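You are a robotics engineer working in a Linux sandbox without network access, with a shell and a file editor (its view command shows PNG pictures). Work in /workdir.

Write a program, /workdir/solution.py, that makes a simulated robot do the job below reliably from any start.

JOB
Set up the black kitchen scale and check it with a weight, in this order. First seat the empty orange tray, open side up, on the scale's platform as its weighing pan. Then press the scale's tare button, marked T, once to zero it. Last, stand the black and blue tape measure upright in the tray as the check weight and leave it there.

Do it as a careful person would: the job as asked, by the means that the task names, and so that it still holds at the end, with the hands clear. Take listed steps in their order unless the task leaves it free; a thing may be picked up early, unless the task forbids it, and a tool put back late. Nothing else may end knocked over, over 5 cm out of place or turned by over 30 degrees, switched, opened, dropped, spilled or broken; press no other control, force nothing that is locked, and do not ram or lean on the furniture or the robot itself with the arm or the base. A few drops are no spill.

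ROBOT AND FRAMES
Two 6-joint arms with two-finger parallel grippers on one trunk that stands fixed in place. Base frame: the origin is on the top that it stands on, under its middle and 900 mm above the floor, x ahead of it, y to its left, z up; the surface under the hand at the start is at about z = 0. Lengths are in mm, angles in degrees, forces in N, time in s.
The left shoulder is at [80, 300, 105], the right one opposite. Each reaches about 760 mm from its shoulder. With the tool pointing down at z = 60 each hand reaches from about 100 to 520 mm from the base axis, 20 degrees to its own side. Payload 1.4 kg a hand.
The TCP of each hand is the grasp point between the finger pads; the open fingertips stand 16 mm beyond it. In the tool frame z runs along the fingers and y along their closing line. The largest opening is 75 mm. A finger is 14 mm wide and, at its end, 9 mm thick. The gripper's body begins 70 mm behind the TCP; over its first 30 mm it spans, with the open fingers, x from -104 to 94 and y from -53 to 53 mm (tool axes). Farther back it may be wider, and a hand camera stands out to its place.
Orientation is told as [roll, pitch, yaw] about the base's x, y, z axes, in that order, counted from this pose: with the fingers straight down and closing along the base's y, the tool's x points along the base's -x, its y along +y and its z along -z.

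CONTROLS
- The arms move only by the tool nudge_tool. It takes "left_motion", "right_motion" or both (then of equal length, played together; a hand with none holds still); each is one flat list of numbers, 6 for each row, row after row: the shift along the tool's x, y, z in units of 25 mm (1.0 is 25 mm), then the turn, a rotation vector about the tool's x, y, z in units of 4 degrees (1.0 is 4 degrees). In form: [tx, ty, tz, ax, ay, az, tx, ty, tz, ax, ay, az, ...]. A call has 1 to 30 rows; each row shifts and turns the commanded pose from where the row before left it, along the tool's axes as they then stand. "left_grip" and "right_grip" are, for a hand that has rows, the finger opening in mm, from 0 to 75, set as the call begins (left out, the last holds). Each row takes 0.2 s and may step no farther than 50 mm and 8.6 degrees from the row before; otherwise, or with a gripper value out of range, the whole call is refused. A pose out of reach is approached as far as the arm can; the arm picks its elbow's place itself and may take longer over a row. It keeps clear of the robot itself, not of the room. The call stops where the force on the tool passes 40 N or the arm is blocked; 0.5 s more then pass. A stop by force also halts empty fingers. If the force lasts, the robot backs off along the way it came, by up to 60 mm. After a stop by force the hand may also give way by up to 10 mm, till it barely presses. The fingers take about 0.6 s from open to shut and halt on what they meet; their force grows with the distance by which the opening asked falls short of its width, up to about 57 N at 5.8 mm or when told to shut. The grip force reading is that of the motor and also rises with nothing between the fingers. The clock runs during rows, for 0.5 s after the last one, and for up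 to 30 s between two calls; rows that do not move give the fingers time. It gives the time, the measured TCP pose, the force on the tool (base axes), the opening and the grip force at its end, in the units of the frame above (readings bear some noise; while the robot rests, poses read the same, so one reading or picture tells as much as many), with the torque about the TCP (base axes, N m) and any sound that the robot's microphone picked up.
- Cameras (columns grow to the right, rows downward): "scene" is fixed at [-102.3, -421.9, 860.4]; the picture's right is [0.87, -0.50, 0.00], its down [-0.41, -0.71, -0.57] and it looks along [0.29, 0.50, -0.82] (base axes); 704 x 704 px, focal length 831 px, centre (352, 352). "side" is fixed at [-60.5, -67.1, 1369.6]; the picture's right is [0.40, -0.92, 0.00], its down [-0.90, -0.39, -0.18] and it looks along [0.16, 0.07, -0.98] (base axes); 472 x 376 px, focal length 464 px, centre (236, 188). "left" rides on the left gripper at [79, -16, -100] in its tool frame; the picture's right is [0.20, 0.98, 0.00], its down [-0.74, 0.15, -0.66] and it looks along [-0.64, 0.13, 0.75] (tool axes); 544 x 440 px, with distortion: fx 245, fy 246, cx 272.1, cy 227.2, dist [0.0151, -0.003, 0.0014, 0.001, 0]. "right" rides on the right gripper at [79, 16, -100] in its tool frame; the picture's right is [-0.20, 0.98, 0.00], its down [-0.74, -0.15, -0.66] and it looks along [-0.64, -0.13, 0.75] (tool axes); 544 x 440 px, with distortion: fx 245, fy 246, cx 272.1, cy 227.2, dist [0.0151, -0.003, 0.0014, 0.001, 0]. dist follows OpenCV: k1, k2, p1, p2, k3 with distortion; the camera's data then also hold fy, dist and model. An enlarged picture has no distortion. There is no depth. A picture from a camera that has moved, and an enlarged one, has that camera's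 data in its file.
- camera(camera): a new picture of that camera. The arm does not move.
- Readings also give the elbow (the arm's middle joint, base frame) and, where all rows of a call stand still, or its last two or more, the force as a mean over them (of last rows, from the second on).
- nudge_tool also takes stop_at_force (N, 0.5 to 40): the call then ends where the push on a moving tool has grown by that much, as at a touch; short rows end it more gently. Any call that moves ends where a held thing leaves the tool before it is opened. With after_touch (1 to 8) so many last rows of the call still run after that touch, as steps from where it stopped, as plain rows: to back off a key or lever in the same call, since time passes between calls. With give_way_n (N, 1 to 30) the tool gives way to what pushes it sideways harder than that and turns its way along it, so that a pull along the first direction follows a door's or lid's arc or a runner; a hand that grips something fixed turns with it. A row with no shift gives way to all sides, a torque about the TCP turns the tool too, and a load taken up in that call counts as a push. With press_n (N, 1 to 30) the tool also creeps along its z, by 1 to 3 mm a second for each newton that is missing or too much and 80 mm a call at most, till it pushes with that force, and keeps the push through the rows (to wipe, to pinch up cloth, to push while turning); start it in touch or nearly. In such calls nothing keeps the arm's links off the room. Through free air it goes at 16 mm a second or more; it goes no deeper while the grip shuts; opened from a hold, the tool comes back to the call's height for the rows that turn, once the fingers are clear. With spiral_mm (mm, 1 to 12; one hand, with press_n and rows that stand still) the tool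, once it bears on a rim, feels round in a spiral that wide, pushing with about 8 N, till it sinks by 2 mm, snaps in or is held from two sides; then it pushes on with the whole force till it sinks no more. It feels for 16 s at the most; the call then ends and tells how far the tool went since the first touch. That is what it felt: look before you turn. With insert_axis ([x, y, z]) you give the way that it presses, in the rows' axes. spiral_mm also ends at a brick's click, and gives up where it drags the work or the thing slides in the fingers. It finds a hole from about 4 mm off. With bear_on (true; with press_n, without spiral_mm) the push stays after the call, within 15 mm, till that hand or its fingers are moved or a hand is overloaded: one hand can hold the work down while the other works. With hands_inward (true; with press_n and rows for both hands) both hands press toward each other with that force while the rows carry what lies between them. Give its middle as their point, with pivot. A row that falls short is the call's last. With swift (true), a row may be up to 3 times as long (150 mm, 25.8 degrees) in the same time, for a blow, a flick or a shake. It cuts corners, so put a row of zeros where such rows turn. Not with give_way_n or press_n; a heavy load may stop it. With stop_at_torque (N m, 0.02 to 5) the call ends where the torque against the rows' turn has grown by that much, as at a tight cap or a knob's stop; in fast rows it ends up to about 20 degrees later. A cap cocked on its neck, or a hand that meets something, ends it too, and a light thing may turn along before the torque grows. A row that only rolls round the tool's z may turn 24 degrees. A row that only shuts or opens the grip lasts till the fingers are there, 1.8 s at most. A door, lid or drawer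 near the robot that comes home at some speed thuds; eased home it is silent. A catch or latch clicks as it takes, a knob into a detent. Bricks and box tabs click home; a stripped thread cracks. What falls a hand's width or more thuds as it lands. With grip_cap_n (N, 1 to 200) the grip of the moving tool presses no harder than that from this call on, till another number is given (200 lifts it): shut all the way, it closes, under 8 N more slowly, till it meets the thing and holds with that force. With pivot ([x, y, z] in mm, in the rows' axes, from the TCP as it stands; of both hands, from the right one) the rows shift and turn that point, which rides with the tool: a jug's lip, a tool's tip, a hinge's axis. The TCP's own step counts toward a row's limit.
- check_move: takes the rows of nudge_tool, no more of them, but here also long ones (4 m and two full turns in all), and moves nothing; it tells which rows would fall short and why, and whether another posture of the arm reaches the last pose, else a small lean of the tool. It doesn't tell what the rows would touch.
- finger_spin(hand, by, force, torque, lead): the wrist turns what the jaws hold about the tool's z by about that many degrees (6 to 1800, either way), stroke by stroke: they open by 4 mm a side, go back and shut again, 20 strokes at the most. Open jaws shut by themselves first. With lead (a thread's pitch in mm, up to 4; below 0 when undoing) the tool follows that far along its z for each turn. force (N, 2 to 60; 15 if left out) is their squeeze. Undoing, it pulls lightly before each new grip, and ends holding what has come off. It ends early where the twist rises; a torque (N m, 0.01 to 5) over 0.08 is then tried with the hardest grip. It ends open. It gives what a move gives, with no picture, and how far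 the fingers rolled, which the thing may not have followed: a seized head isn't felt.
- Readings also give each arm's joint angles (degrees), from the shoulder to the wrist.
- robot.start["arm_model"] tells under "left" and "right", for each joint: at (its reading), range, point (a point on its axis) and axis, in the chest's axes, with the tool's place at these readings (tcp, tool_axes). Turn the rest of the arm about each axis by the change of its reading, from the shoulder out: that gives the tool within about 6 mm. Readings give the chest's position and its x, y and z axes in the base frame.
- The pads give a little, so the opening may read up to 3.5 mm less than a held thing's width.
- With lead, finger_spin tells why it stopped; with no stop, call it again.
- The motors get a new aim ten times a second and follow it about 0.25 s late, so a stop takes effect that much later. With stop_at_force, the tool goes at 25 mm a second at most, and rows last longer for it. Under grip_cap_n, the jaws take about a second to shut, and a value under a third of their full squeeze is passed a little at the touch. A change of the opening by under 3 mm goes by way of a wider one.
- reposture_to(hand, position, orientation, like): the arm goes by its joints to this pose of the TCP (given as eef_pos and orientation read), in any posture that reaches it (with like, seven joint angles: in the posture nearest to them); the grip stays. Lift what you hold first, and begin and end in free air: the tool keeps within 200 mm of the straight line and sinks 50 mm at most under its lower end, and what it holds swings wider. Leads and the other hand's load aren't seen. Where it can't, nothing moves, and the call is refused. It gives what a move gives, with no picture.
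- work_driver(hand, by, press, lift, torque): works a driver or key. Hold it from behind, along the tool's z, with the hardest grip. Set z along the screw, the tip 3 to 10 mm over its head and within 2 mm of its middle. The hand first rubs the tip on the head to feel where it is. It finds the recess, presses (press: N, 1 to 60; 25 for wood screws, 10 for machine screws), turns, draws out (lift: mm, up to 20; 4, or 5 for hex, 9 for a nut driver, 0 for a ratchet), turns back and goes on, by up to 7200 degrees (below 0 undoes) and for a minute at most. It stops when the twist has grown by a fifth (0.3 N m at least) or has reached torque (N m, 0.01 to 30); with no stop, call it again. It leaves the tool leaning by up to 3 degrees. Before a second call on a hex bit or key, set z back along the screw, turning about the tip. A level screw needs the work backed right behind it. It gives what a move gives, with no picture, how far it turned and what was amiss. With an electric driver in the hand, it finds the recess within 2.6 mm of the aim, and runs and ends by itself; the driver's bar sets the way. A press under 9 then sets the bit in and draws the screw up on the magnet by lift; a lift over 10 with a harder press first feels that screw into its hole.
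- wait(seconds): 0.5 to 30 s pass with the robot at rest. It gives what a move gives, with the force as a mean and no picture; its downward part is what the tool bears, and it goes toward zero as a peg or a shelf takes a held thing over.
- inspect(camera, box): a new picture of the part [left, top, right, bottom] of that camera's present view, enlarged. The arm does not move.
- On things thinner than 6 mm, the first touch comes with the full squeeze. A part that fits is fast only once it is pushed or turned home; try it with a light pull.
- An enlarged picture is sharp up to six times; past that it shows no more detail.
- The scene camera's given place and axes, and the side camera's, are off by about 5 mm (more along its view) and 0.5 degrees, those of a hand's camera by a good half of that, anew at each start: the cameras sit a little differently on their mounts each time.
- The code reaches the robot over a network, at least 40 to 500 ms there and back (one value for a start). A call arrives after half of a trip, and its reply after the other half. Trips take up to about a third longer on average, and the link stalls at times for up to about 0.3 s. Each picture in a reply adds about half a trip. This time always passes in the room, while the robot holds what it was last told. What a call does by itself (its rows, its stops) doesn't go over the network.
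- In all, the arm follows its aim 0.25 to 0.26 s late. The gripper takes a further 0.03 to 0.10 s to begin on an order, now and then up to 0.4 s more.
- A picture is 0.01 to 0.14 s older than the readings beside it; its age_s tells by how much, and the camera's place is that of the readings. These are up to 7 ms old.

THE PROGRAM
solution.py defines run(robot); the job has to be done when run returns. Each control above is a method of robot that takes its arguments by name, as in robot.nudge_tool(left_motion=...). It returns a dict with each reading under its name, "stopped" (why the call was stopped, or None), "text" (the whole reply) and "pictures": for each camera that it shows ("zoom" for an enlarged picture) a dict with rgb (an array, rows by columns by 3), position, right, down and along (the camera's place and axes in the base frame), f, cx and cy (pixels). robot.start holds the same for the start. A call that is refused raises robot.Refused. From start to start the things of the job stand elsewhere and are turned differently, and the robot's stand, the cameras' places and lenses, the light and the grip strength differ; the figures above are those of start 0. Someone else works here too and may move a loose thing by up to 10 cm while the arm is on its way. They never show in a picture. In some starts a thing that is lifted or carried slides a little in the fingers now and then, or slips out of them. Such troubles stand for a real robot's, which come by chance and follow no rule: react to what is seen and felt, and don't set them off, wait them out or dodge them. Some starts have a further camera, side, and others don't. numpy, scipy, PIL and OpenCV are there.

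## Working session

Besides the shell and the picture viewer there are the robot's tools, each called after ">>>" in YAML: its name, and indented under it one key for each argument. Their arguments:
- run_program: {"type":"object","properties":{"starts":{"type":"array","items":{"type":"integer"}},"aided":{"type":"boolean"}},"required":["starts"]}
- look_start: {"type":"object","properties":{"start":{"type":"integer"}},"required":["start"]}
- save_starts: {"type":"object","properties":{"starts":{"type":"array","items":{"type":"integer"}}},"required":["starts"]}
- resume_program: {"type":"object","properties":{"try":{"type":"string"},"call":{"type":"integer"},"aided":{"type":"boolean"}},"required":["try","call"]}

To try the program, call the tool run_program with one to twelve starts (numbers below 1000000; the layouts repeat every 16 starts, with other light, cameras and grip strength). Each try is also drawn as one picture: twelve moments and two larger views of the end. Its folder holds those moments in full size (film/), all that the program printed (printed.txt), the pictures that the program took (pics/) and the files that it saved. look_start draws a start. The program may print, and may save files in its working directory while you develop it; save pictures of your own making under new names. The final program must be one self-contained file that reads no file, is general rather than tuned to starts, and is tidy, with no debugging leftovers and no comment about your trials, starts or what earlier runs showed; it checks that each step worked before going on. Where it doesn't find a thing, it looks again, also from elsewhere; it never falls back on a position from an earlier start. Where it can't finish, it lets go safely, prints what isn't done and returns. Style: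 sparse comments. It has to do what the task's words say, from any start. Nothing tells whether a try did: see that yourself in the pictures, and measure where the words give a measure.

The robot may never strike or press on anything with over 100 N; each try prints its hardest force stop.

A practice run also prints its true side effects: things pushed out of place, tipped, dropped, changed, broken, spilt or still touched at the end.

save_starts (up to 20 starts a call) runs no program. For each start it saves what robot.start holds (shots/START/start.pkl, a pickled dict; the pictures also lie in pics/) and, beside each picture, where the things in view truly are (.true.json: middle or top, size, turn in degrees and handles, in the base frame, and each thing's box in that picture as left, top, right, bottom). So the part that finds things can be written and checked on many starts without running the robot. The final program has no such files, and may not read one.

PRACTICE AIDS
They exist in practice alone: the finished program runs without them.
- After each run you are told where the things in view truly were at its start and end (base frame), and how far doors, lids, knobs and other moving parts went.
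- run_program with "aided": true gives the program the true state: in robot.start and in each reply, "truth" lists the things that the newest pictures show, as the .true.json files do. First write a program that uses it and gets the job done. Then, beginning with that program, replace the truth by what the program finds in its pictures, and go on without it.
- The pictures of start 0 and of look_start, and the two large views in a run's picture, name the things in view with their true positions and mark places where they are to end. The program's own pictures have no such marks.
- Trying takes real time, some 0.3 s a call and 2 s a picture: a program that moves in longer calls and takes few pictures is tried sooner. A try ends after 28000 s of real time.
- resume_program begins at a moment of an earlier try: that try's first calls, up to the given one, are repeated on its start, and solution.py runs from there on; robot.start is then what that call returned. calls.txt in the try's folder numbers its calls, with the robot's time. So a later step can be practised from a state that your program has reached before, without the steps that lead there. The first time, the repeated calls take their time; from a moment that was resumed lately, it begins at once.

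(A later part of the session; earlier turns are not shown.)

```bash
cd /workdir/dev; cp /workdir/solution.py final_049.py; sed -n 1,420p /workdir/solution.py
```

```text
"""Seat the tray on the kitchen scale, tare it, and stand the tape measure in the tray.

Lengths are in mm and angles in degrees; a pose is a 4x4 matrix in the base frame.
"""
import copy
import itertools
import math
from collections import Counter, namedtuple
from contextlib import suppress

import cv2
import numpy as np
from scipy import ndimage
from scipy.linalg import block_diag
from scipy.spatial.distance import cdist
from scipy.spatial.transform import Rotation

# ---------------------------------------------------------------- geometry


def turn(axis, angle):
    i, j = {'x': (1, 2), 'y': (2, 0), 'z': (0, 1)}[axis]
    c, s = math.cos(math.radians(angle)), math.sin(math.radians(angle))
    T = np.eye(4)
    T[i, i], T[i, j], T[j, i], T[j, j] = c, -s, s, c
    return T


def shift(x=0.0, y=0.0, z=0.0):
    T = np.eye(4)
    T[:3, 3] = x, y, z
    return T


def twist(rotvec):
    T = np.eye(4)
    T[:3, :3] = cv2.Rodrigues(np.radians(np.asarray(rotvec, float)))[0]
    return T


def inv(T):
    out = np.eye(4)
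    out[:3, :3] = T[:3, :3].T
    out[:3, 3] = -T[:3, :3].T @ T[:3, 3]
    return out


def carry(T, points):
    return np.asarray(points, float) @ T[:3, :3].T + T[:3, 3]


def place(T):
    return T[:3, 3]


def heading(T):
    return math.degrees(math.atan2(T[1, 0], T[0, 0]))


def lean(T):
    return math.degrees(math.acos(np.clip(T[2, 2], -1, 1)))


def rotvec(A, B):
    return Rotation.from_matrix(A[:3, :3].T @ B[:3, :3]).as_rotvec(degrees=True)


def apart(A, B):
    return np.linalg.norm(place(A) - place(B)), np.linalg.norm(rotvec(A, B))


def blend(A, B, s):
    T = A @ twist(rotvec(A, B) * s)
    T[:3, 3] = place(A) + (place(B) - place(A)) * s
    return T


def block(xs, ys, zs):
    return np.array(list(itertools.product(xs, ys, zs)), float)


def slab(length, width, radius, zs):
    """Corner points of a rounded rectangle at the heights zs."""
    return np.array([(sx * (length / 2 - radius + radius * math.cos(a)), sy * (width / 2 - radius + radius * math.sin(a)), z)
                     for sx in (-1, 1) for sy in (-1, 1) for a in np.linspace(0, math.pi / 2, 6) for z in zs])


def wheel(x, z, radius, ys):
    return np.array([(x + radius * math.cos(a), y, z + radius * math.sin(a))
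                     for a in np.arange(0, 2 * math.pi, math.pi / 12) for y in ys])


def strut(a, b, spacing=14.0):
    return np.linspace(a, b, 2 + int(math.dist(a, b) / spacing))


# ---------------------------------------------------------------- the robot

DOWN = np.diag([-1.0, 1.0, -1.0, 1.0])
SIDES = {'left': 1, 'right': -1}
UPPER_ARM, FOREARM, WRIST = 264.0, (245.0, 0.0, 60.0), 74.0
TOOL = shift(44.0, 0.0, 166.3)
JOINT_LOW = np.array([-148.0, -88.0, 2.0, -88.0, -88.0, -118.0])
JOINT_HIGH = np.array([148.0, 118.0, 175.0, 88.0, 88.0, 118.0])
FINGERTIP = 16.0


def pointing(yaw, tilt):
    """Tool turned by yaw, its fingers swung forward by tilt from straight down."""
    return turn('z', yaw) @ turn('y', -tilt) @ DOWN


def foot(side):
    return np.array([60.0, 300.0 * SIDES[side], 0.0])


def links(side, q):
    """Frames of the shoulder, elbow, wrist pitch joint, wrist centre and tool."""
    shoulder = shift(*foot(side)) @ turn('z', q[0]) @ shift(20, 0, 105) @ turn('y', q[1])
    elbow = shoulder @ shift(z=UPPER_ARM) @ turn('y', q[2] - 90)
    pitch = elbow @ shift(*FOREARM) @ turn('y', q[3] - 90)
    wrist = pitch @ shift(z=-WRIST)
    return shoulder, elbow, pitch, wrist, wrist @ turn('x', q[4]) @ turn('z', q[5]) @ DOWN @ TOOL


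def forward(side, q):
    return links(side, q)[-1]


def inverse(side, T, stretch=508.0):
    """Joint angles for a tool pose, or None if the wrist would be farther out than stretch."""
    x, y, z = place(T @ inv(TOOL)) - foot(side)
    azimuth = math.degrees(math.atan2(y, x))
    R = turn('z', -azimuth) @ T @ DOWN
    pitch = math.atan2(R[0, 2], R[2, 2])
    r, h = math.hypot(x, y) - 20 + WRIST * math.sin(pitch), z - 105 + WRIST * math.cos(pitch)
    d, fore = math.hypot(r, h), math.hypot(*FOREARM)
    if not 60 < d < stretch:
        return None
    lift = math.atan2(r, h) - math.acos((UPPER_ARM ** 2 + d * d - fore ** 2) / (2 * UPPER_ARM * d))
    bend = math.pi + math.atan2(FOREARM[2], FOREARM[0]) - math.acos((UPPER_ARM ** 2 + fore ** 2 - d * d) / (2 * UPPER_ARM * fore))
    rest = lift, bend, pitch + math.pi - lift - bend, -math.asin(np.clip(R[1, 2], -1, 1)), math.atan2(R[1, 0], R[1, 1])
    return np.array([azimuth, *np.degrees(rest)])


# A piece is the convex hull of its points, grown by its radius.
Piece = namedtuple('Piece', 'points radius')


def finger_pieces(gap):
    pieces = []
    for s in (-1, 1):
        inner, tip, root = s * gap / 2, s * (gap / 2 + 6), s * (gap / 2 + 24)
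        edges = [((7, tip, 16), (7, root, -62)), ((-7, tip, 16), (-55, root, -52)),
                 ((7, inner, 16), (7, inner, -62)), ((-7, inner, 16), (-52, inner, -40))]
        pieces.append(Piece(np.vstack([strut(a, b) for a, b in edges]), 0.0))
    return pieces


def palm_pieces(side, gap):
    s = -SIDES[side]
    return [Piece(block((-104, -78, -52), (s * (gap / 2 - 20), s * (gap / 2 + 24)), (-54, -72)), 0.0),
            Piece(block((-96, -72, -48, -24, 2), (-50, -25, 0, 25, 50), (-70, -95)), 0.0),
            Piece(strut((-44, 0, -115), (-44, 0, -180)), 31.0)]


def camera_pieces(side):
    y = -16 * SIDES[side]
    return [Piece(np.array([[82.0, y, -103.0]]), 19.0), Piece(strut((70, y, -108), (0, y, -128)), 8.0)]


def link_pieces(side, q):
    shoulder, elbow, pitch, wrist, _ = links(side, q)
    return [Piece(strut(foot(side) + (0, 0, 30), place(shoulder), 30), 46.0),
            Piece(strut(place(shoulder), place(elbow), 30), 40.0),
            Piece(carry(elbow, strut((0, 0, 0), (40, 0, 55), 30)), 50.0),
            Piece(carry(elbow, strut((40, 0, 60), FOREARM, 30)), 38.0),
            Piece(np.vstack([strut(place(pitch), place(wrist), 30), carry(wrist, strut((30, 0, 0), (70, 0, 0), 30))]), 40.0)]


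def moved(T, pieces):
    return [Piece(carry(T, p.points), p.radius) for p in pieces]


def spheres(pieces):
    return np.vstack([p.points for p in pieces]), np.concatenate([np.full(len(p.points), p.radius) for p in pieces])


# A solid is an upright box with rounded edges; with a wall it is a hollow one.
Solid = namedtuple('Solid', 'length width radius height wall')


def distance(solid, pose, points):
    x, y, z = carry(inv(pose), points).T
    a, b = np.abs(x) - solid.length / 2 + solid.radius, np.abs(y) - solid.width / 2 + solid.radius
    level = np.hypot(np.maximum(a, 0), np.maximum(b, 0)) + np.minimum(np.maximum(a, b), 0) - solid.radius
    if solid.wall:
        level = np.abs(level + solid.wall / 2) - solid.wall / 2
    upright = np.abs(z - solid.height / 2) - solid.height / 2
    return np.hypot(np.maximum(level, 0), np.maximum(upright, 0)) + np.minimum(np.maximum(level, upright), 0)


def post(radius, height):
    return Solid(2 * radius, 2 * radius, radius, height, 0)


ARM_MOUNT = Solid(76, 204, 0, 52, 0)
MAST_FOOT = [post(51, 40), post(44, 56), post(34, 96)]
MAST_POLE = [Piece(strut((3, 0, 95), (-140, 0, 510), 20), 21.0), Piece(strut((-140, 0, 510), (-150, 0, 620), 20), 24.0)]


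# ---------------------------------------------------------------- the things

# A part is convex and of one colour; facing is None for a main body, else the way its face looks.
Part = namedtuple('Part', 'points colour facing weight')
UPRIGHT = np.eye(4)


class Model(namedtuple('Model', 'name parts solid stances middle radius symmetry grain')):
    __hash__, __eq__ = object.__hash__, object.__eq__


TRAY_FLOOR = 3.0
TRAY = Model('tray', [Part(slab(149.6, 108.4, 11, (1.5, 29.7)), 'orange', None, 1.0)],
             Solid(150, 110, 10, 30, 3), [UPRIGHT], np.array([0, 0, 15.0]), 93.0, 180, 3.0)

PLATFORM = shift(14.5, 0, 18)
BUTTON = shift(-86, -55, 21)
DISPLAY = block((-98.2, -73.8), (-30.2, 30.2), (18,))
UNIT_WIDTH, DIGIT_WIDTH = 17.5, 12.0
SCALE = Model('scale', [Part(slab(220, 170, 20, (12, 18)), 'black', None, 1.0), Part(DISPLAY, 'pale', (0, 0, 1), 0.6)],
              Solid(220, 170, 18, 18, 0), [UPRIGHT], np.array([0, 0, 18.0]), 139.0, 360, 3.0)

TAPE_PROFILE = [(32, 0), (35, 3), (35, 27), (33, 39), (30, 47.5), (25, 55), (18.5, 60), (11, 63.2), (3, 64.6)]
ON_SIDE = [shift(0, 32, 17) @ turn('x', 90), shift(0, -32, 17) @ turn('x', -90)]
ON_EDGE = [shift(z=33.8) @ turn('y', angle) @ shift(z=-32) for angle in (-101, 101)]
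TAPE = Model('tape measure',
             [Part(np.array([(s * x, y, z) for x, z in TAPE_PROFILE for s in (-1, 1) for y in (-15.5, 15.5)]), 'dark', None, 1.0),
              Part(carry(shift(20.5, 0, 59) @ turn('y', 42), slab(18, 16, 6, (0, 4.5))), 'blue', (0.67, 0, 0.74), 0.4),
              Part(wheel(-1.5, 33.4, 27, (-15.5, -18.5)), 'blue', (0, -1, 0), 0.3),
              Part(wheel(-1.5, 33.4, 27, (15.5, 18.5)), 'blue', (0, 1, 0), 0.3),
              Part(block((-21.5, 18.5), (-18.5,), (21, 46)), None, (0, -1, 0), 0.0),
              Part(block((-12.5, 9.5), (18.5, 20), (11, 59)), None, (0, 1, 0), 0.0)],
             Solid(71, 37, 3, 66, 0), [UPRIGHT, *ON_SIDE, *ON_EDGE], np.array([0, 0, 32.0]), 50.0, 360, 1.5)
TAPE_FACE = TAPE.parts[2]

# Tall things on the bench that the hands have to pass.
GLUE_STICK = Model('glue stick', [Part(slab(25, 25, 12.5, (10, 92)), 'purple', None, 1.0)],
                   post(14, 93), [UPRIGHT], np.array([0, 0, 50.0]), 30.0, 1, 2.0)
JAR = Model('jar', [Part(slab(56, 56, 28, (86, 102)), 'orange', None, 1.0)],
            post(33, 103), [UPRIGHT], np.array([0, 0, 95.0]), 35.0, 1, 2.0)

# The ring round the foot of the robot's mast marks the origin.
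RING = Model('ring', [Part(slab(99, 99, 49.5, (0, 40)), 'grey', None, 1.0),
                      Part(np.vstack([slab(74, 74, 4, (42, 56)), slab(52, 52, 4, (96,))]), None, (0, 0, 1), 0.0)],
             MAST_FOOT[0], [UPRIGHT], np.array([0, 0, 20.0]), 50.0, 1, 2.0)


def finger_model(gap):
    """Both fingers in the tool's frame."""
    sections = [block((front, back), (gap / 2, gap / 2 + thick), (z,))
                for z, front, back, thick in ((14.8, 5.7, -6, 2.5), (-13, 7, -27.7, 6.5), (-40, 7, -47, 17.6))]
    parts = [Part(np.vstack(pair) * (1, s, 1), 'dark', None, 1.0) for s in (-1, 1) for pair in zip(sections, sections[1:])]
    return Model('fingers', parts, None, [UPRIGHT], np.zeros(3), 50.0, 360, 1.5)


def body(model):
    return [Piece(np.vstack([part.points for part in model.parts]), 0.0)]


def outline(model):
    s = model.solid
    corners = block((-s.length / 2, s.length / 2), (-s.width / 2, s.width / 2), (0,))[[0, 1, 3, 2, 0]]
    ring = np.vstack([strut(a, b, 18) for a, b in zip(corners, corners[1:])])
    return [Piece(np.vstack([ring, ring + (0, 0, s.height)]), 0.0)]


def nearest_stance(model, pose):
    return max(model.stances, key=lambda stance: stance[2, :3] @ pose[2, :3])


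def on_edge(pose):
    return abs(pose[2, 0]) > 0.7


def on_side(pose):
    return abs(pose[2, 1]) > 0.7


def lowest(model, pose):
    return carry(pose, body(model)[0].points)[:, 2].min()


# ---------------------------------------------------------------- pictures

BARE_BENCH = block(np.arange(-60, 160, 10), np.arange(-600, 600, 10), (0,))
CHART_CORNER, CHART_CELLS, CHART_GRAIN = np.array([-160.0, -880.0]), (230, 440), 4.0
WOOD_OVER_GRIPPER = np.array([0.145, -0.31, 0.95])


def ramp(x, low, high):
    return np.clip((x - low) / (high - low), 0, 1)


def hull(uv):
    return cv2.convexHull(uv.astype(np.float32), returnPoints=False).ravel()


def fill(image, uv, value, grow=0.0):
    outline = np.round(np.clip(uv[hull(uv)] - 0.5, -3e4, 3e4) * 8).astype(np.int32)
    cv2.fillConvexPoly(image, outline, value, cv2.LINE_8, 3)
    if grow >= 0.5:
        cv2.polylines(image, [np.vstack([outline, outline[:1]])], False, value, min(int(2 * grow + 1), 500), cv2.LINE_8, 3)


class View:
    """An undistorted picture with its camera, its colour maps and what the robot hides in it."""

    def __init__(self, picture, tone=None):
        self.f, self.centre = picture['f'], np.array([picture['cx'], picture['cy']])
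        self.pose = np.eye(4)
        self.pose[:3] = np.stack([picture[k] for k in ('right', 'down', 'along', 'position')], 1)
        self.pose[:3, :3] = Rotation.from_matrix(self.pose[:3, :3]).as_matrix()
        rgb = np.ascontiguousarray(picture['rgb'])
        self.size = np.array(rgb.shape[1::-1])
        self.depth = np.full(rgb.shape[:2], 1e5, np.float32)
        if 'dist' in picture:
            ideal = np.array([[self.f, 0, self.centre[0] - 0.5], [0, self.f, self.centre[1] - 0.5], [0, 0, 1]])
            real = ideal.copy()
            real[1, 1] = picture.get('fy', self.f)
            lens = real, np.asarray(picture['dist'], float), None, ideal
            self.depth[cv2.undistort(np.full(rgb.shape[:2], 255, np.uint8), *lens) < 255] = 0
            rgb = cv2.undistort(rgb, *lens)
        self.rgb = rgb
        r, g, b = np.moveaxis(np.log(cv2.GaussianBlur(rgb.astype(np.float32), (0, 0), 0.7) + 2), 2, 0)
        logs = np.stack([r - g, b - g, g], 2)
        self.tone = self.wood_tone(logs, 'dist' in picture) if tone is None else tone
        red, blue, light = np.moveaxis(logs - self.tone.astype(np.float32), 2, 0)
        dark = ramp(2.5 * np.minimum(blue, 0.6) - light, 0.65, 1.15) * ramp(red, 0.3, 0.15)
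        self.maps = {
            'orange': ramp(red - blue, 0.25, 0.5) * ramp(red, 0.08, 0.2) * ramp(blue, 0.1, 0.0),
            'wood': ramp(np.abs(red), 0.1, 0.05) * ramp(np.abs(blue), 0.16, 0.08) * ramp(light, -1.0, -0.7),
            'grey': ramp(blue - red, 0.12, 0.3),
            'dark': dark,
            'black': dark * ramp(blue - red, 0.74, 0.6),
            'blue': ramp(blue - red, 0.5, 0.78) * ramp(red, -0.1, -0.18) * ramp(light, -2.1, -1.7),
            'pale': ramp(light, -0.75, -0.3) * ramp(blue - red, 0.15, 0.3) * ramp(blue, 0.5, 0.4),
            'purple': ramp(blue, 0.6, 0.8) * ramp(red, 0.05, 0.15)}

    def wood_tone(self, logs, on_hand):
        """Log colour of the bench top, against which all colours are judged."""
        if not on_hand:
            uv = self.project(BARE_BENCH)[0].astype(int)
            pixels = logs[tuple(uv[((uv >= 0) & (uv < self.size)).all(1)].T[::-1])]
            yellow = pixels[:, 0] - pixels[:, 1]
            return np.median(pixels[yellow > np.percentile(yellow, 75) - 0.15], 0)
        tone = np.median(logs[385:435, 200:350].reshape(-1, 3), 0) + WOOD_OVER_GRIPPER
        pixels = logs[::3, ::3].reshape(-1, 3)
        for _ in range(3):
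            near = pixels[(np.abs(pixels - tone) < (0.08, 0.11, 0.6)).all(1)]
            if len(near) > 0.04 * len(pixels):
                tone = np.median(near, 0)
        return tone

    def project(self, points, pose=None):
        local = carry(inv(self.pose if pose is None else pose), points)
        depth = np.maximum(local[..., 2], 5.0)
        return self.centre + self.f * local[..., :2] / depth[..., None], depth

    def behind(self, pieces, margin):
        """The same view with these pieces standing in it."""
        view = copy.copy(self)
        view.depth = self.depth.copy()
        for points, radius in pieces:
            uv, depth = self.project(points)
            ahead = depth > radius + 20
            if ahead.any():
                cover = np.zeros(self.depth.shape, np.uint8)
                fill(cover, uv[ahead], 1, (radius + margin) * self.f / np.median(depth[ahead]))
                view.depth[cover > 0] = np.minimum(view.depth[cover > 0], np.median(depth[ahead]))
        return view

    def box(self, point, radius):
        """The part of the picture round a point, or None if that lies outside."""
        uv, depth = self.project(point)
        reach = radius * self.f / depth
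        low, high = np.clip([uv - reach, uv + reach], 0, self.size).astype(int)
        return [*map(int, low), *map(int, high)] if np.all(high - low > max(reach, 16)) else None

    def sample(self, image, uv):
        uv = (uv - 0.5).astype(np.float32)
        return cv2.remap(image, uv[..., 0], uv[..., 1], cv2.INTER_LINEAR)

    def visible(self, uv, depth, colour):
        """Where a colour can be judged: not behind the robot, nor, unless it is a bright one, in front of it."""
        uv = (uv - 0.5).astype(np.float32)
        free = cv2.remap(self.depth, uv[..., 0], uv[..., 1], cv2.INTER_NEAREST)
        return (free > (1e4 if colour in ('wood', 'grey', 'dark', 'black') else depth)) & (depth > 5)

    def falls(self, colour, at, normals, depth, search):
        """Where a colour ends along the normals through some points, how sharply, and whether that can be seen."""
        step = np.maximum(0.5 * self.f / depth, 0.5)
        span = max(int(search * np.median(self.f / depth / step)), 3)
        line = at[:, None] + np.arange(-span - 4, span + 5)[None, :, None] * (step[:, None] * normals)[:, None]
        seen = self.visible(line, depth[:, None] + 10, colour)
        drop = ndimage.correlate1d(self.sample(self.maps[colour], line), np.array([1, 2, 2, 3, 0, -3, -2, -2, -1]) / 8, 1)
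        drop = (drop * ndimage.minimum_filter1d(seen, 9, 1))[:, 4:-4]
        offsets = np.arange(-span, span + 1)
        peak = np.argmax(drop * (1 - 0.3 * (offsets / span) ** 2), 1)
        steepest = drop[np.arange(len(at)), peak]
        around = np.clip(drop - 0.6 * steepest[:, None], 0, None) * (np.abs(offsets - offsets[peak][:, None]) <= 3)
        offset = (around * offsets).sum(1) / np.maximum(around.sum(1), 1e-6)
        return at + (offset * step)[:, None] * normals, steepest, seen[:, span:span + 9].all(1) | (steepest > 0.2)

    def overhead(self, corner, cells, grain, height, colours):
        """Each colour's map and visibility, resampled on a level grid whose columns run along x."""
        x, y = np.meshgrid(*(corner[k] + (np.arange(cells[k]) + 0.5) * grain for k in (0, 1)))
        uv, depth = self.project(np.stack([x, y, np.full_like(x, height)], -1))
        seen = {colour: self.visible(uv, depth - 30, colour).astype(np.float32) for colour in colours}
        return {colour: self.sample(self.maps[colour], uv) * seen[colour] for colour in colours}, seen
```

>>> run_program:
  starts: [608,609,610,611,612,613,614,615,616,617,618,619]

```text
start 608: the program ran to its end; ended at 185 s after 71 calls; force stops 0; side effects: none; picture: runs/049_start608/film.png
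truly, at the start (base frame, mm): printed tray middle [219.0, 134.0, 15.0], turned 7.0 degrees; kitchen scale pan top [498.0, 70.0, 18.0], turned -90.0 degrees; kitchen scale tare button middle [394.0, 15.0, 19.0], slid to -0.0 (shut 0.0, open 2.0); tape measure middle [60.0, -126.0, 33.0], turned 47.0 degrees; dryer heat dial middle [432.0, 300.0, 57.0], turned to 0.0 degrees (shut 0.0, open 180.0); failed print middle [370.0, 303.0, 9.0], turned -90.0 degrees; printed knob middle [350.0, -175.0, 13.0], turned 132.0 degrees; printed block middle [450.0, -250.0, 18.0], turned -90.0 degrees; printed cup middle [450.0, -150.0, 38.0], turned -90.0 degrees; scorched coaster middle [350.0, 215.0, 3.0], turned -82.0 degrees; dryer start button middle [435.0, 430.0, 53.0], slid to -0.0 (shut 0.0, open 2.0); printed cube middle [270.0, -185.0, 10.0], turned 95.0 degrees; glass cleaner bottle middle [480.0, -370.0, 112.0], turned 110.0 degrees; sponge middle [510.0, 198.0, 16.0]; glue stick cap middle [230.0, 230.0, 79.0], turned -90.0 degrees; spool dryer middle [559.0, 360.0, 46.0], turned -90.0 degrees
truly, at the end (base frame, mm): printed tray middle [501.0, 72.0, 33.0], turned -91.0 degrees; kitchen scale pan top [498.0, 70.0, 18.0], turned -90.0 degrees; kitchen scale tare button middle [394.0, 15.0, 19.0], slid to -0.0 (shut 0.0, open 2.0); tape measure middle [505.0, 70.0, 55.0], turned 165.0 degrees; pair of laser goggles middle [299.0, 414.0, 25.0], turned -86.0 degrees; plywood coaster middle [225.0, 530.0, 3.0], turned -87.0 degrees; clip lever middle [201.0, 287.0, 10.0], turned to -0.0 degrees (shut 0.0, open 35.0); binder clip middle [201.0, 284.0, 5.0], turned 10.0 degrees; glue stick cap middle [230.0, 230.0, 79.0], turned -90.0 degrees; cleaning cloth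 middle [298.0, -322.0, 1.0]; engraver mains cord middle [322.0, 611.0, 21.0]; engraver power switch middle [237.0, 705.0, 52.0], turned to -12.0 degrees (shut -12.0, open 12.0); clip lever middle [387.0, 499.0, 10.0], turned to -0.0 degrees (shut 0.0, open 35.0); glue stick middle [230.0, 230.0, 39.0], turned -90.0 degrees; binder clip middle [384.0, 497.0, 5.0], turned -60.0 degrees; dryer start button middle [435.0, 430.0, 53.0], slid to -0.0 (shut 0.0, open 2.0)
truly, parts that move: kitchen scale tare button slides from 0 (shut) to 2 (open) mm: -0 at the start, -0 to -0 on the way, -0 at the end; dryer heat dial turns from 0 (shut) to 180 (open) degrees: 0 at the start, 0 to 0 on the way, 0 at the end; dryer start button slides from 0 (shut) to 2 (open) mm: -0 at the start, -0 to -0 on the way, -0 at the end; glass cleaner bottle trigger turns from 0 (shut) to 20 (open) degrees: -0 at the start, -0 to -0 on the way, -0 at the end; clip lever turns from 0 (shut) to 35 (open) degrees: -0 at the start, -0 to -0 on the way, -0 at the end; engraver power switch turns from -12 (shut) to 12 (open) degrees: -12 at the start, -12 to -12 on the way, -12 at the end; clip lever turns from 0 (shut) to 35 (open) degrees: -0 at the start, -0 to -0 on the way, -0 at the end; clip lever turns from 0 (shut) to 35 (open) degrees: -0 at the start, -0 to -0 on the way, -0 at the end
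Done.

start 609: the program ran to its end; ended at 220 s after 87 calls; force stops 0; side effects: none; picture: runs/049_start609/film.png
truly, at the start (base frame, mm): printed tray middle [240.0, 59.0, 15.0], turned 0.0 degrees; kitchen scale pan top [498.0, 20.0, 18.0], turned -90.0 degrees; kitchen scale tare button middle [394.0, -35.0, 19.0], slid to -0.0 (shut 0.0, open 2.0); tape measure middle [82.0, -82.0, 33.0], turned -35.0 degrees; dryer heat dial middle [432.0, 250.0, 57.0], turned to 0.0 degrees (shut 0.0, open 180.0); dryer start button middle [435.0, 380.0, 53.0], slid to -0.0 (shut 0.0, open 2.0); printed block middle [450.0, -300.0, 18.0], turned -90.0 degrees; failed print middle [370.0, 253.0, 9.0], turned -90.0 degrees; printed knob middle [350.0, -225.0, 13.0], turned 132.0 degrees; printed cup middle [450.0, -200.0, 38.0], turned -90.0 degrees; glass cleaner bottle middle [480.0, -420.0, 112.0], turned 110.0 degrees; spool dryer middle [559.0, 310.0, 46.0], turned -90.0 degrees; cleaning cloth middle [298.0, -372.0, 1.0]; glass cleaner bottle trigger middle [490.0, -449.0, 180.0], turned to -0.0 degrees (shut 0.0, open 20.0); printed cube middle [270.0, -235.0, 10.0], turned 95.0 degrees; pair of laser goggles middle [299.0, 364.0, 25.0], turned -86.0 degrees
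truly, at the end (base frame, mm): printed tray middle [501.0, 16.0, 33.0], turned -91.0 degrees; kitchen scale pan top [498.0, 20.0, 18.0], turned -90.0 degrees; kitchen scale tare button middle [394.0, -35.0, 19.0], slid to -0.0 (shut 0.0, open 2.0); tape measure middle [500.0, 14.0, 55.0], turned -166.0 degrees; plywood coaster middle [225.0, 480.0, 3.0], turned -87.0 degrees; pair of laser goggles middle [299.0, 364.0, 25.0], turned -86.0 degrees; engraver mains cord middle [322.0, 561.0, 21.0]; cleaning cloth middle [298.0, -372.0, 1.0]; clip lever middle [387.0, 449.0, 10.0], turned to -0.0 degrees (shut 0.0, open 35.0); binder clip middle [384.0, 447.0, 5.0], turned -60.0 degrees; clip lever middle [201.0, 237.0, 10.0], turned to -0.0 degrees (shut 0.0, open 35.0); binder clip middle [201.0, 234.0, 5.0], turned 10.0 degrees; dryer start button middle [435.0, 380.0, 53.0], slid to -0.0 (shut 0.0, open 2.0); glue stick cap middle [230.0, 180.0, 79.0], turned -90.0 degrees; printed cube middle [210.0, -235.0, 10.0], turned 58.0 degrees; printed cube middle [270.0, -235.0, 10.0], turned 95.0 degrees
truly, parts that move: kitchen scale tare button slides from 0 (shut) to 2 (open) mm: -0 at the start, -0 to -0 on the way, -0 at the end; dryer heat dial turns from 0 (shut) to 180 (open) degrees: 0 at the start, 0 to 0 on the way, 0 at the end; dryer start button slides from 0 (shut) to 2 (open) mm: -0 at the start, -0 to -0 on the way, -0 at the end; glass cleaner bottle trigger turns from 0 (shut) to 20 (open) degrees: -0 at the start, -0 to -0 on the way, -0 at the end; engraver power switch turns from -12 (shut) to 12 (open) degrees: -12 at the start, -12 to -12 on the way, -12 at the end; clip lever turns from 0 (shut) to 35 (open) degrees: -0 at the start, -0 to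 -0 on the way, -0 at the end; clip lever turns from 0 (shut) to 35 (open) degrees: -0 at the start, -0 to -0 on the way, -0 at the end; dryer lid turns from 0 (shut) to 100 (open) degrees: -0 at the start, -0 to -0 on the way, -0 at the end
Done.

start 610: the program ran to its end; ended at 209 s after 82 calls; force stops 0; side effects: none; picture: runs/049_start610/film.png
truly, at the start (base frame, mm): printed tray middle [240.0, 59.0, 15.0], turned 0.0 degrees; kitchen scale pan top [498.0, 20.0, 18.0], turned -90.0 degrees; kitchen scale tare button middle [394.0, -35.0, 19.0], slid to -0.0 (shut 0.0, open 2.0); tape measure middle [102.0, 60.0, 33.0], turned 151.0 degrees; dryer heat dial middle [432.0, 250.0, 57.0], turned to 0.0 degrees (shut 0.0, open 180.0); dryer start button middle [435.0, 380.0, 53.0], slid to -0.0 (shut 0.0, open 2.0); printed block middle [450.0, -300.0, 18.0], turned -90.0 degrees; failed print middle [370.0, 253.0, 9.0], turned -90.0 degrees; printed knob middle [350.0, -225.0, 13.0], turned 132.0 degrees; glass cleaner bottle middle [480.0, -420.0, 112.0], turned 110.0 degrees; printed cup middle [450.0, -200.0, 38.0], turned -90.0 degrees; spool dryer middle [559.0, 310.0, 46.0], turned -90.0 degrees; cleaning cloth middle [298.0, -372.0, 1.0]; pair of laser goggles middle [299.0, 364.0, 25.0], turned -86.0 degrees; glass cleaner bottle trigger middle [490.0, -449.0, 180.0], turned to -0.0 degrees (shut 0.0, open 20.0); scorched coaster middle [350.0, 165.0, 3.0], turned -82.0 degrees
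truly, at the end (base frame, mm): printed tray middle [501.0, 23.0, 33.0], turned -90.0 degrees; kitchen scale pan top [498.0, 20.0, 18.0], turned -90.0 degrees; kitchen scale tare button middle [394.0, -35.0, 19.0], slid to -0.0 (shut 0.0, open 2.0); tape measure middle [503.0, 23.0, 55.0], turned 31.0 degrees; plywood coaster middle [225.0, 480.0, 3.0], turned -87.0 degrees; pair of laser goggles middle [299.0, 364.0, 25.0], turned -86.0 degrees; engraver power switch middle [237.0, 655.0, 52.0], turned to -12.0 degrees (shut -12.0, open 12.0); engraver mains cord middle [322.0, 561.0, 21.0]; cleaning cloth middle [298.0, -372.0, 1.0]; clip lever middle [387.0, 449.0, 10.0], turned to -0.0 degrees (shut 0.0, open 35.0); binder clip middle [384.0, 447.0, 5.0], turned -60.0 degrees; clip lever middle [201.0, 237.0, 10.0], turned to -0.0 degrees (shut 0.0, open 35.0); engraver start button middle [238.0, 720.0, 53.0], slid to -0.0 (shut 0.0, open 2.0); binder clip middle [201.0, 234.0, 5.0], turned 10.0 degrees; dryer start button middle [435.0, 380.0, 53.0], slid to -0.0 (shut 0.0, open 2.0); printed cube middle [210.0, -235.0, 10.0], turned 58.0 degrees
truly, parts that move: kitchen scale tare button slides from 0 (shut) to 2 (open) mm: -0 at the start, -0 to -0 on the way, -0 at the end; dryer heat dial turns from 0 (shut) to 180 (open) degrees: 0 at the start, 0 to 0 on the way, 0 at the end; dryer start button slides from 0 (shut) to 2 (open) mm: -0 at the start, -0 to -0 on the way, -0 at the end; glass cleaner bottle trigger turns from 0 (shut) to 20 (open) degrees: -0 at the start, -0 to -0 on the way, -0 at the end; engraver power switch turns from -12 (shut) to 12 (open) degrees: -12 at the start, -12 to -12 on the way, -12 at the end; clip lever turns from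 0 (shut) to 35 (open) degrees: -0 at the start, -0 to -0 on the way, -0 at the end; clip lever turns from 0 (shut) to 35 (open) degrees: -0 at the start, -0 to -0 on the way, -0 at the end; engraver start button slides from 0 (shut) to 2 (open) mm: -0 at the start, -0 to -0 on the way, -0 at the end
Done.

start 611: the program ran to its end; ended at 198 s after 74 calls; force stops 0; side effects: none; picture: runs/049_start611/film.png
truly, at the start (base frame, mm): printed tray middle [240.0, 109.0, 15.0], turned 0.0 degrees; kitchen scale pan top [498.0, 70.0, 18.0], turned -90.0 degrees; kitchen scale tare button middle [394.0, 15.0, 19.0], slid to -0.0 (shut 0.0, open 2.0); tape measure middle [121.0, -117.0, 33.0], turned -158.0 degrees; dryer heat dial middle [432.0, 300.0, 57.0], turned to 0.0 degrees (shut 0.0, open 180.0); failed print middle [370.0, 303.0, 9.0], turned -90.0 degrees; printed knob middle [350.0, -175.0, 13.0], turned 132.0 degrees; printed block middle [450.0, -250.0, 18.0], turned -90.0 degrees; printed cup middle [450.0, -150.0, 38.0], turned -90.0 degrees; dryer start button middle [435.0, 430.0, 53.0], slid to -0.0 (shut 0.0, open 2.0); scorched coaster middle [350.0, 215.0, 3.0], turned -82.0 degrees; printed cube middle [270.0, -185.0, 10.0], turned 95.0 degrees; glass cleaner bottle middle [480.0, -370.0, 112.0], turned 110.0 degrees; lid middle [460.0, -50.0, 94.0], turned -90.0 degrees; glue stick cap middle [230.0, 230.0, 79.0], turned -90.0 degrees; sponge middle [510.0, 198.0, 16.0]
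truly, at the end (base frame, mm): printed tray middle [497.0, 72.0, 33.0], turned -90.0 degrees; kitchen scale pan top [498.0, 70.0, 18.0], turned -90.0 degrees; kitchen scale tare button middle [394.0, 15.0, 19.0], slid to -0.0 (shut 0.0, open 2.0); tape measure middle [504.0, 74.0, 55.0], turned -15.0 degrees; pair of laser goggles middle [299.0, 414.0, 25.0], turned -86.0 degrees; plywood coaster middle [225.0, 530.0, 3.0], turned -87.0 degrees; engraver mains cord middle [322.0, 611.0, 21.0]; clip lever middle [201.0, 287.0, 10.0], turned to -0.0 degrees (shut 0.0, open 35.0); binder clip middle [201.0, 284.0, 5.0], turned 10.0 degrees; glue stick cap middle [230.0, 230.0, 79.0], turned -90.0 degrees; engraver power switch middle [237.0, 705.0, 52.0], turned to -12.0 degrees (shut -12.0, open 12.0); cleaning cloth middle [298.0, -322.0, 1.0]; clip lever middle [387.0, 499.0, 10.0], turned to -0.0 degrees (shut 0.0, open 35.0); binder clip middle [384.0, 497.0, 5.0], turned -60.0 degrees; glue stick middle [230.0, 230.0, 39.0], turned -90.0 degrees; dryer start button middle [435.0, 430.0, 53.0], slid to -0.0 (shut 0.0, open 2.0)
truly, parts that move: kitchen scale tare button slides from 0 (shut) to 2 (open) mm: -0 at the start, -0 to -0 on the way, -0 at the end; dryer heat dial turns from 0 (shut) to 180 (open) degrees: 0 at the start, 0 to 0 on the way, 0 at the end; dryer start button slides from 0 (shut) to 2 (open) mm: -0 at the start, -0 to -0 on the way, -0 at the end; glass cleaner bottle trigger turns from 0 (shut) to 20 (open) degrees: -0 at the start, -0 to -0 on the way, -0 at the end; clip lever turns from 0 (shut) to 35 (open) degrees: -0 at the start, -0 to -0 on the way, -0 at the end; clip lever turns from 0 (shut) to 35 (open) degrees: -0 at the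 start, -0 to -0 on the way, -0 at the end; engraver power switch turns from -12 (shut) to 12 (open) degrees: -12 at the start, -12 to -12 on the way, -12 at the end; clip lever turns from 0 (shut) to 35 (open) degrees: -0 at the start, -0 to -0 on the way, -0 at the end
Done.

start 612: the program ran to its end; ended at 233 s after 85 calls; force stops 0; side effects: none; picture: runs/049_start612/film.png
truly, at the start (base frame, mm): printed tray middle [190.0, 109.0, 15.0], turned 0.0 degrees; kitchen scale pan top [448.0, 70.0, 18.0], turned -90.0 degrees; kitchen scale tare button middle [344.0, 15.0, 19.0], slid to -0.0 (shut 0.0, open 2.0); tape measure middle [26.0, -139.0, 33.0], turned -18.0 degrees; dryer heat dial middle [382.0, 300.0, 57.0], turned to 0.0 degrees (shut 0.0, open 180.0); printed block middle [400.0, -250.0, 18.0], turned -90.0 degrees; printed cup middle [400.0, -150.0, 38.0], turned -90.0 degrees; failed print middle [320.0, 303.0, 9.0], turned -90.0 degrees; printed knob middle [300.0, -175.0, 13.0], turned 132.0 degrees; glass cleaner bottle middle [430.0, -370.0, 112.0], turned 110.0 degrees; dryer lid middle [533.0, 360.0, 98.0], turned to -0.0 degrees (shut 0.0, open 100.0); dryer start button middle [385.0, 430.0, 53.0], slid to -0.0 (shut 0.0, open 2.0); spool dryer middle [509.0, 360.0, 46.0], turned -90.0 degrees; sponge middle [460.0, 198.0, 16.0]; lid middle [410.0, -50.0, 94.0], turned -90.0 degrees; scorched coaster middle [300.0, 215.0, 3.0], turned -82.0 degrees
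truly, at the end (base frame, mm): printed tray middle [449.0, 73.0, 33.0], turned -90.0 degrees; kitchen scale pan top [448.0, 70.0, 18.0], turned -90.0 degrees; kitchen scale tare button middle [344.0, 15.0, 19.0], slid to -0.0 (shut 0.0, open 2.0); tape measure middle [450.0, 75.0, 55.0], turned 14.0 degrees; pair of laser goggles middle [249.0, 414.0, 25.0], turned -86.0 degrees; plywood coaster middle [175.0, 530.0, 3.0], turned -87.0 degrees; cleaning cloth middle [248.0, -322.0, 1.0]; glass cleaner bottle trigger middle [440.0, -399.0, 180.0], turned to -0.0 degrees (shut 0.0, open 20.0); clip lever middle [151.0, 287.0, 10.0], turned to -0.0 degrees (shut 0.0, open 35.0); glue stick cap middle [180.0, 230.0, 79.0], turned -90.0 degrees; glass cleaner bottle middle [430.0, -370.0, 112.0], turned 110.0 degrees; failed print middle [320.0, 303.0, 9.0], turned -90.0 degrees; dryer heat dial middle [382.0, 300.0, 57.0], turned to 0.0 degrees (shut 0.0, open 180.0); printed cube middle [160.0, -185.0, 10.0], turned 58.0 degrees; printed cube middle [220.0, -185.0, 10.0], turned 95.0 degrees; scorched coaster middle [300.0, 216.0, 3.0], turned -83.0 degrees
truly, parts that move: kitchen scale tare button slides from 0 (shut) to 2 (open) mm: -0 at the start, -0 to -0 on the way, -0 at the end; dryer heat dial turns from 0 (shut) to 180 (open) degrees: 0 at the start, 0 to 0 on the way, 0 at the end; dryer lid turns from 0 (shut) to 100 (open) degrees: -0 at the start, -0 to -0 on the way, -0 at the end; dryer start button slides from 0 (shut) to 2 (open) mm: -0 at the start, -0 to -0 on the way, -0 at the end; glass cleaner bottle trigger turns from 0 (shut) to 20 (open) degrees: -0 at the start, -0 to -0 on the way, -0 at the end; clip lever turns from 0 (shut) to 35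 (open) degrees: -0 at the start, -0 to -0 on the way, -0 at the end; clip lever turns from 0 (shut) to 35 (open) degrees: -0 at the start, -0 to -0 on the way, -0 at the end; clip lever turns from 0 (shut) to 35 (open) degrees: -0 at the start, -0 to -0 on the way, -0 at the end
Done.

start 613: the program ran to its end; ended at 284 s after 89 calls; force stops 0; side effects: none; picture: runs/049_start613/film.png
truly, at the start (base frame, mm): printed tray middle [240.0, 109.0, 15.0], turned 0.0 degrees; kitchen scale pan top [498.0, 70.0, 18.0], turned -90.0 degrees; kitchen scale tare button middle [394.0, 15.0, 19.0], slid to -0.0 (shut 0.0, open 2.0); tape measure middle [72.0, -76.0, 33.0], turned -18.0 degrees; dryer heat dial middle [432.0, 300.0, 57.0], turned to 0.0 degrees (shut 0.0, open 180.0); failed print middle [370.0, 303.0, 9.0], turned -90.0 degrees; printed knob middle [350.0, -175.0, 13.0], turned 132.0 degrees; printed block middle [450.0, -250.0, 18.0], turned -90.0 degrees; printed cup middle [450.0, -150.0, 38.0], turned -90.0 degrees; dryer start button middle [435.0, 430.0, 53.0], slid to -0.0 (shut 0.0, open 2.0); scorched coaster middle [350.0, 215.0, 3.0], turned -82.0 degrees; glass cleaner bottle middle [480.0, -370.0, 112.0], turned 110.0 degrees; printed cube middle [270.0, -185.0, 10.0], turned 95.0 degrees; spool dryer middle [559.0, 360.0, 46.0], turned -90.0 degrees; sponge middle [510.0, 198.0, 16.0]; cleaning cloth middle [298.0, -322.0, 1.0]
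truly, at the end (base frame, mm): printed tray middle [499.0, 72.0, 33.0], turned -90.0 degrees; kitchen scale pan top [498.0, 70.0, 18.0], turned -90.0 degrees; kitchen scale tare button middle [394.0, 15.0, 19.0], slid to -0.0 (shut 0.0, open 2.0); tape measure middle [501.0, 73.0, 55.0], turned -15.0 degrees; pair of laser goggles middle [299.0, 414.0, 25.0], turned -86.0 degrees; plywood coaster middle [225.0, 530.0, 3.0], turned -87.0 degrees; clip lever middle [201.0, 287.0, 10.0], turned to -0.0 degrees (shut 0.0, open 35.0); cleaning cloth middle [298.0, -322.0, 1.0]; glue stick cap middle [230.0, 230.0, 79.0], turned -90.0 degrees; binder clip middle [201.0, 284.0, 5.0], turned 10.0 degrees; glue stick middle [230.0, 230.0, 39.0], turned -90.0 degrees; dryer start button middle [435.0, 430.0, 53.0], slid to -0.0 (shut 0.0, open 2.0); glass cleaner bottle trigger middle [490.0, -399.0, 180.0], turned to -0.0 degrees (shut 0.0, open 20.0); failed print middle [370.0, 303.0, 9.0], turned -90.0 degrees; glass cleaner bottle middle [480.0, -370.0, 112.0], turned 110.0 degrees; printed cube middle [210.0, -185.0, 10.0], turned 58.0 degrees
truly, parts that move: kitchen scale tare button slides from 0 (shut) to 2 (open) mm: -0 at the start, -0 to -0 on the way, -0 at the end; dryer heat dial turns from 0 (shut) to 180 (open) degrees: 0 at the start, 0 to 0 on the way, 0 at the end; dryer start button slides from 0 (shut) to 2 (open) mm: -0 at the start, -0 to -0 on the way, -0 at the end; glass cleaner bottle trigger turns from 0 (shut) to 20 (open) degrees: -0 at the start, -0 to -0 on the way, -0 at the end; clip lever turns from 0 (shut) to 35 (open) degrees: -0 at the start, -0 to -0 on the way, -0 at the end; clip lever turns from 0 (shut) to 35 (open) degrees: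 -0 at the start, -0 to -0 on the way, -0 at the end; clip lever turns from 0 (shut) to 35 (open) degrees: -0 at the start, -0 to -0 on the way, -0 at the end; dryer lid turns from 0 (shut) to 100 (open) degrees: -0 at the start, -0 to -0 on the way, -0 at the end
Done.

start 614: the program ran to its end; ended at 199 s after 78 calls; force stops 0; side effects: none; picture: runs/049_start614/film.png
truly, at the start (base frame, mm): printed tray middle [240.0, 109.0, 15.0], turned 0.0 degrees; kitchen scale pan top [498.0, 70.0, 18.0], turned -90.0 degrees; kitchen scale tare button middle [394.0, 15.0, 19.0], slid to -0.0 (shut 0.0, open 2.0); tape measure middle [71.0, -109.0, 33.0], turned -177.0 degrees; dryer heat dial middle [432.0, 300.0, 57.0], turned to 0.0 degrees (shut 0.0, open 180.0); failed print middle [370.0, 303.0, 9.0], turned -90.0 degrees; printed knob middle [350.0, -175.0, 13.0], turned 132.0 degrees; printed block middle [450.0, -250.0, 18.0], turned -90.0 degrees; printed cup middle [450.0, -150.0, 38.0], turned -90.0 degrees; dryer start button middle [435.0, 430.0, 53.0], slid to -0.0 (shut 0.0, open 2.0); scorched coaster middle [350.0, 215.0, 3.0], turned -82.0 degrees; printed cube middle [270.0, -185.0, 10.0], turned 95.0 degrees; glass cleaner bottle middle [480.0, -370.0, 112.0], turned 110.0 degrees; lid middle [460.0, -50.0, 94.0], turned -90.0 degrees; glue stick cap middle [230.0, 230.0, 79.0], turned -90.0 degrees; cleaning cloth middle [298.0, -322.0, 1.0]
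truly, at the end (base frame, mm): printed tray middle [497.0, 67.0, 33.0], turned -90.0 degrees; kitchen scale pan top [498.0, 70.0, 18.0], turned -90.0 degrees; kitchen scale tare button middle [394.0, 15.0, 19.0], slid to -0.0 (shut 0.0, open 2.0); tape measure middle [498.0, 70.0, 55.0], turned -15.0 degrees; pair of laser goggles middle [299.0, 414.0, 25.0], turned -86.0 degrees; plywood coaster middle [225.0, 530.0, 3.0], turned -87.0 degrees; engraver mains cord middle [322.0, 611.0, 21.0]; clip lever middle [201.0, 287.0, 10.0], turned to -0.0 degrees (shut 0.0, open 35.0); engraver power switch middle [237.0, 705.0, 52.0], turned to -12.0 degrees (shut -12.0, open 12.0); binder clip middle [201.0, 284.0, 5.0], turned 10.0 degrees; glue stick cap middle [230.0, 230.0, 79.0], turned -90.0 degrees; cleaning cloth middle [298.0, -322.0, 1.0]; clip lever middle [387.0, 499.0, 10.0], turned to -0.0 degrees (shut 0.0, open 35.0); binder clip middle [384.0, 497.0, 5.0], turned -60.0 degrees; dryer start button middle [435.0, 430.0, 53.0], slid to -0.0 (shut 0.0, open 2.0); glue stick middle [230.0, 230.0, 39.0], turned -90.0 degrees
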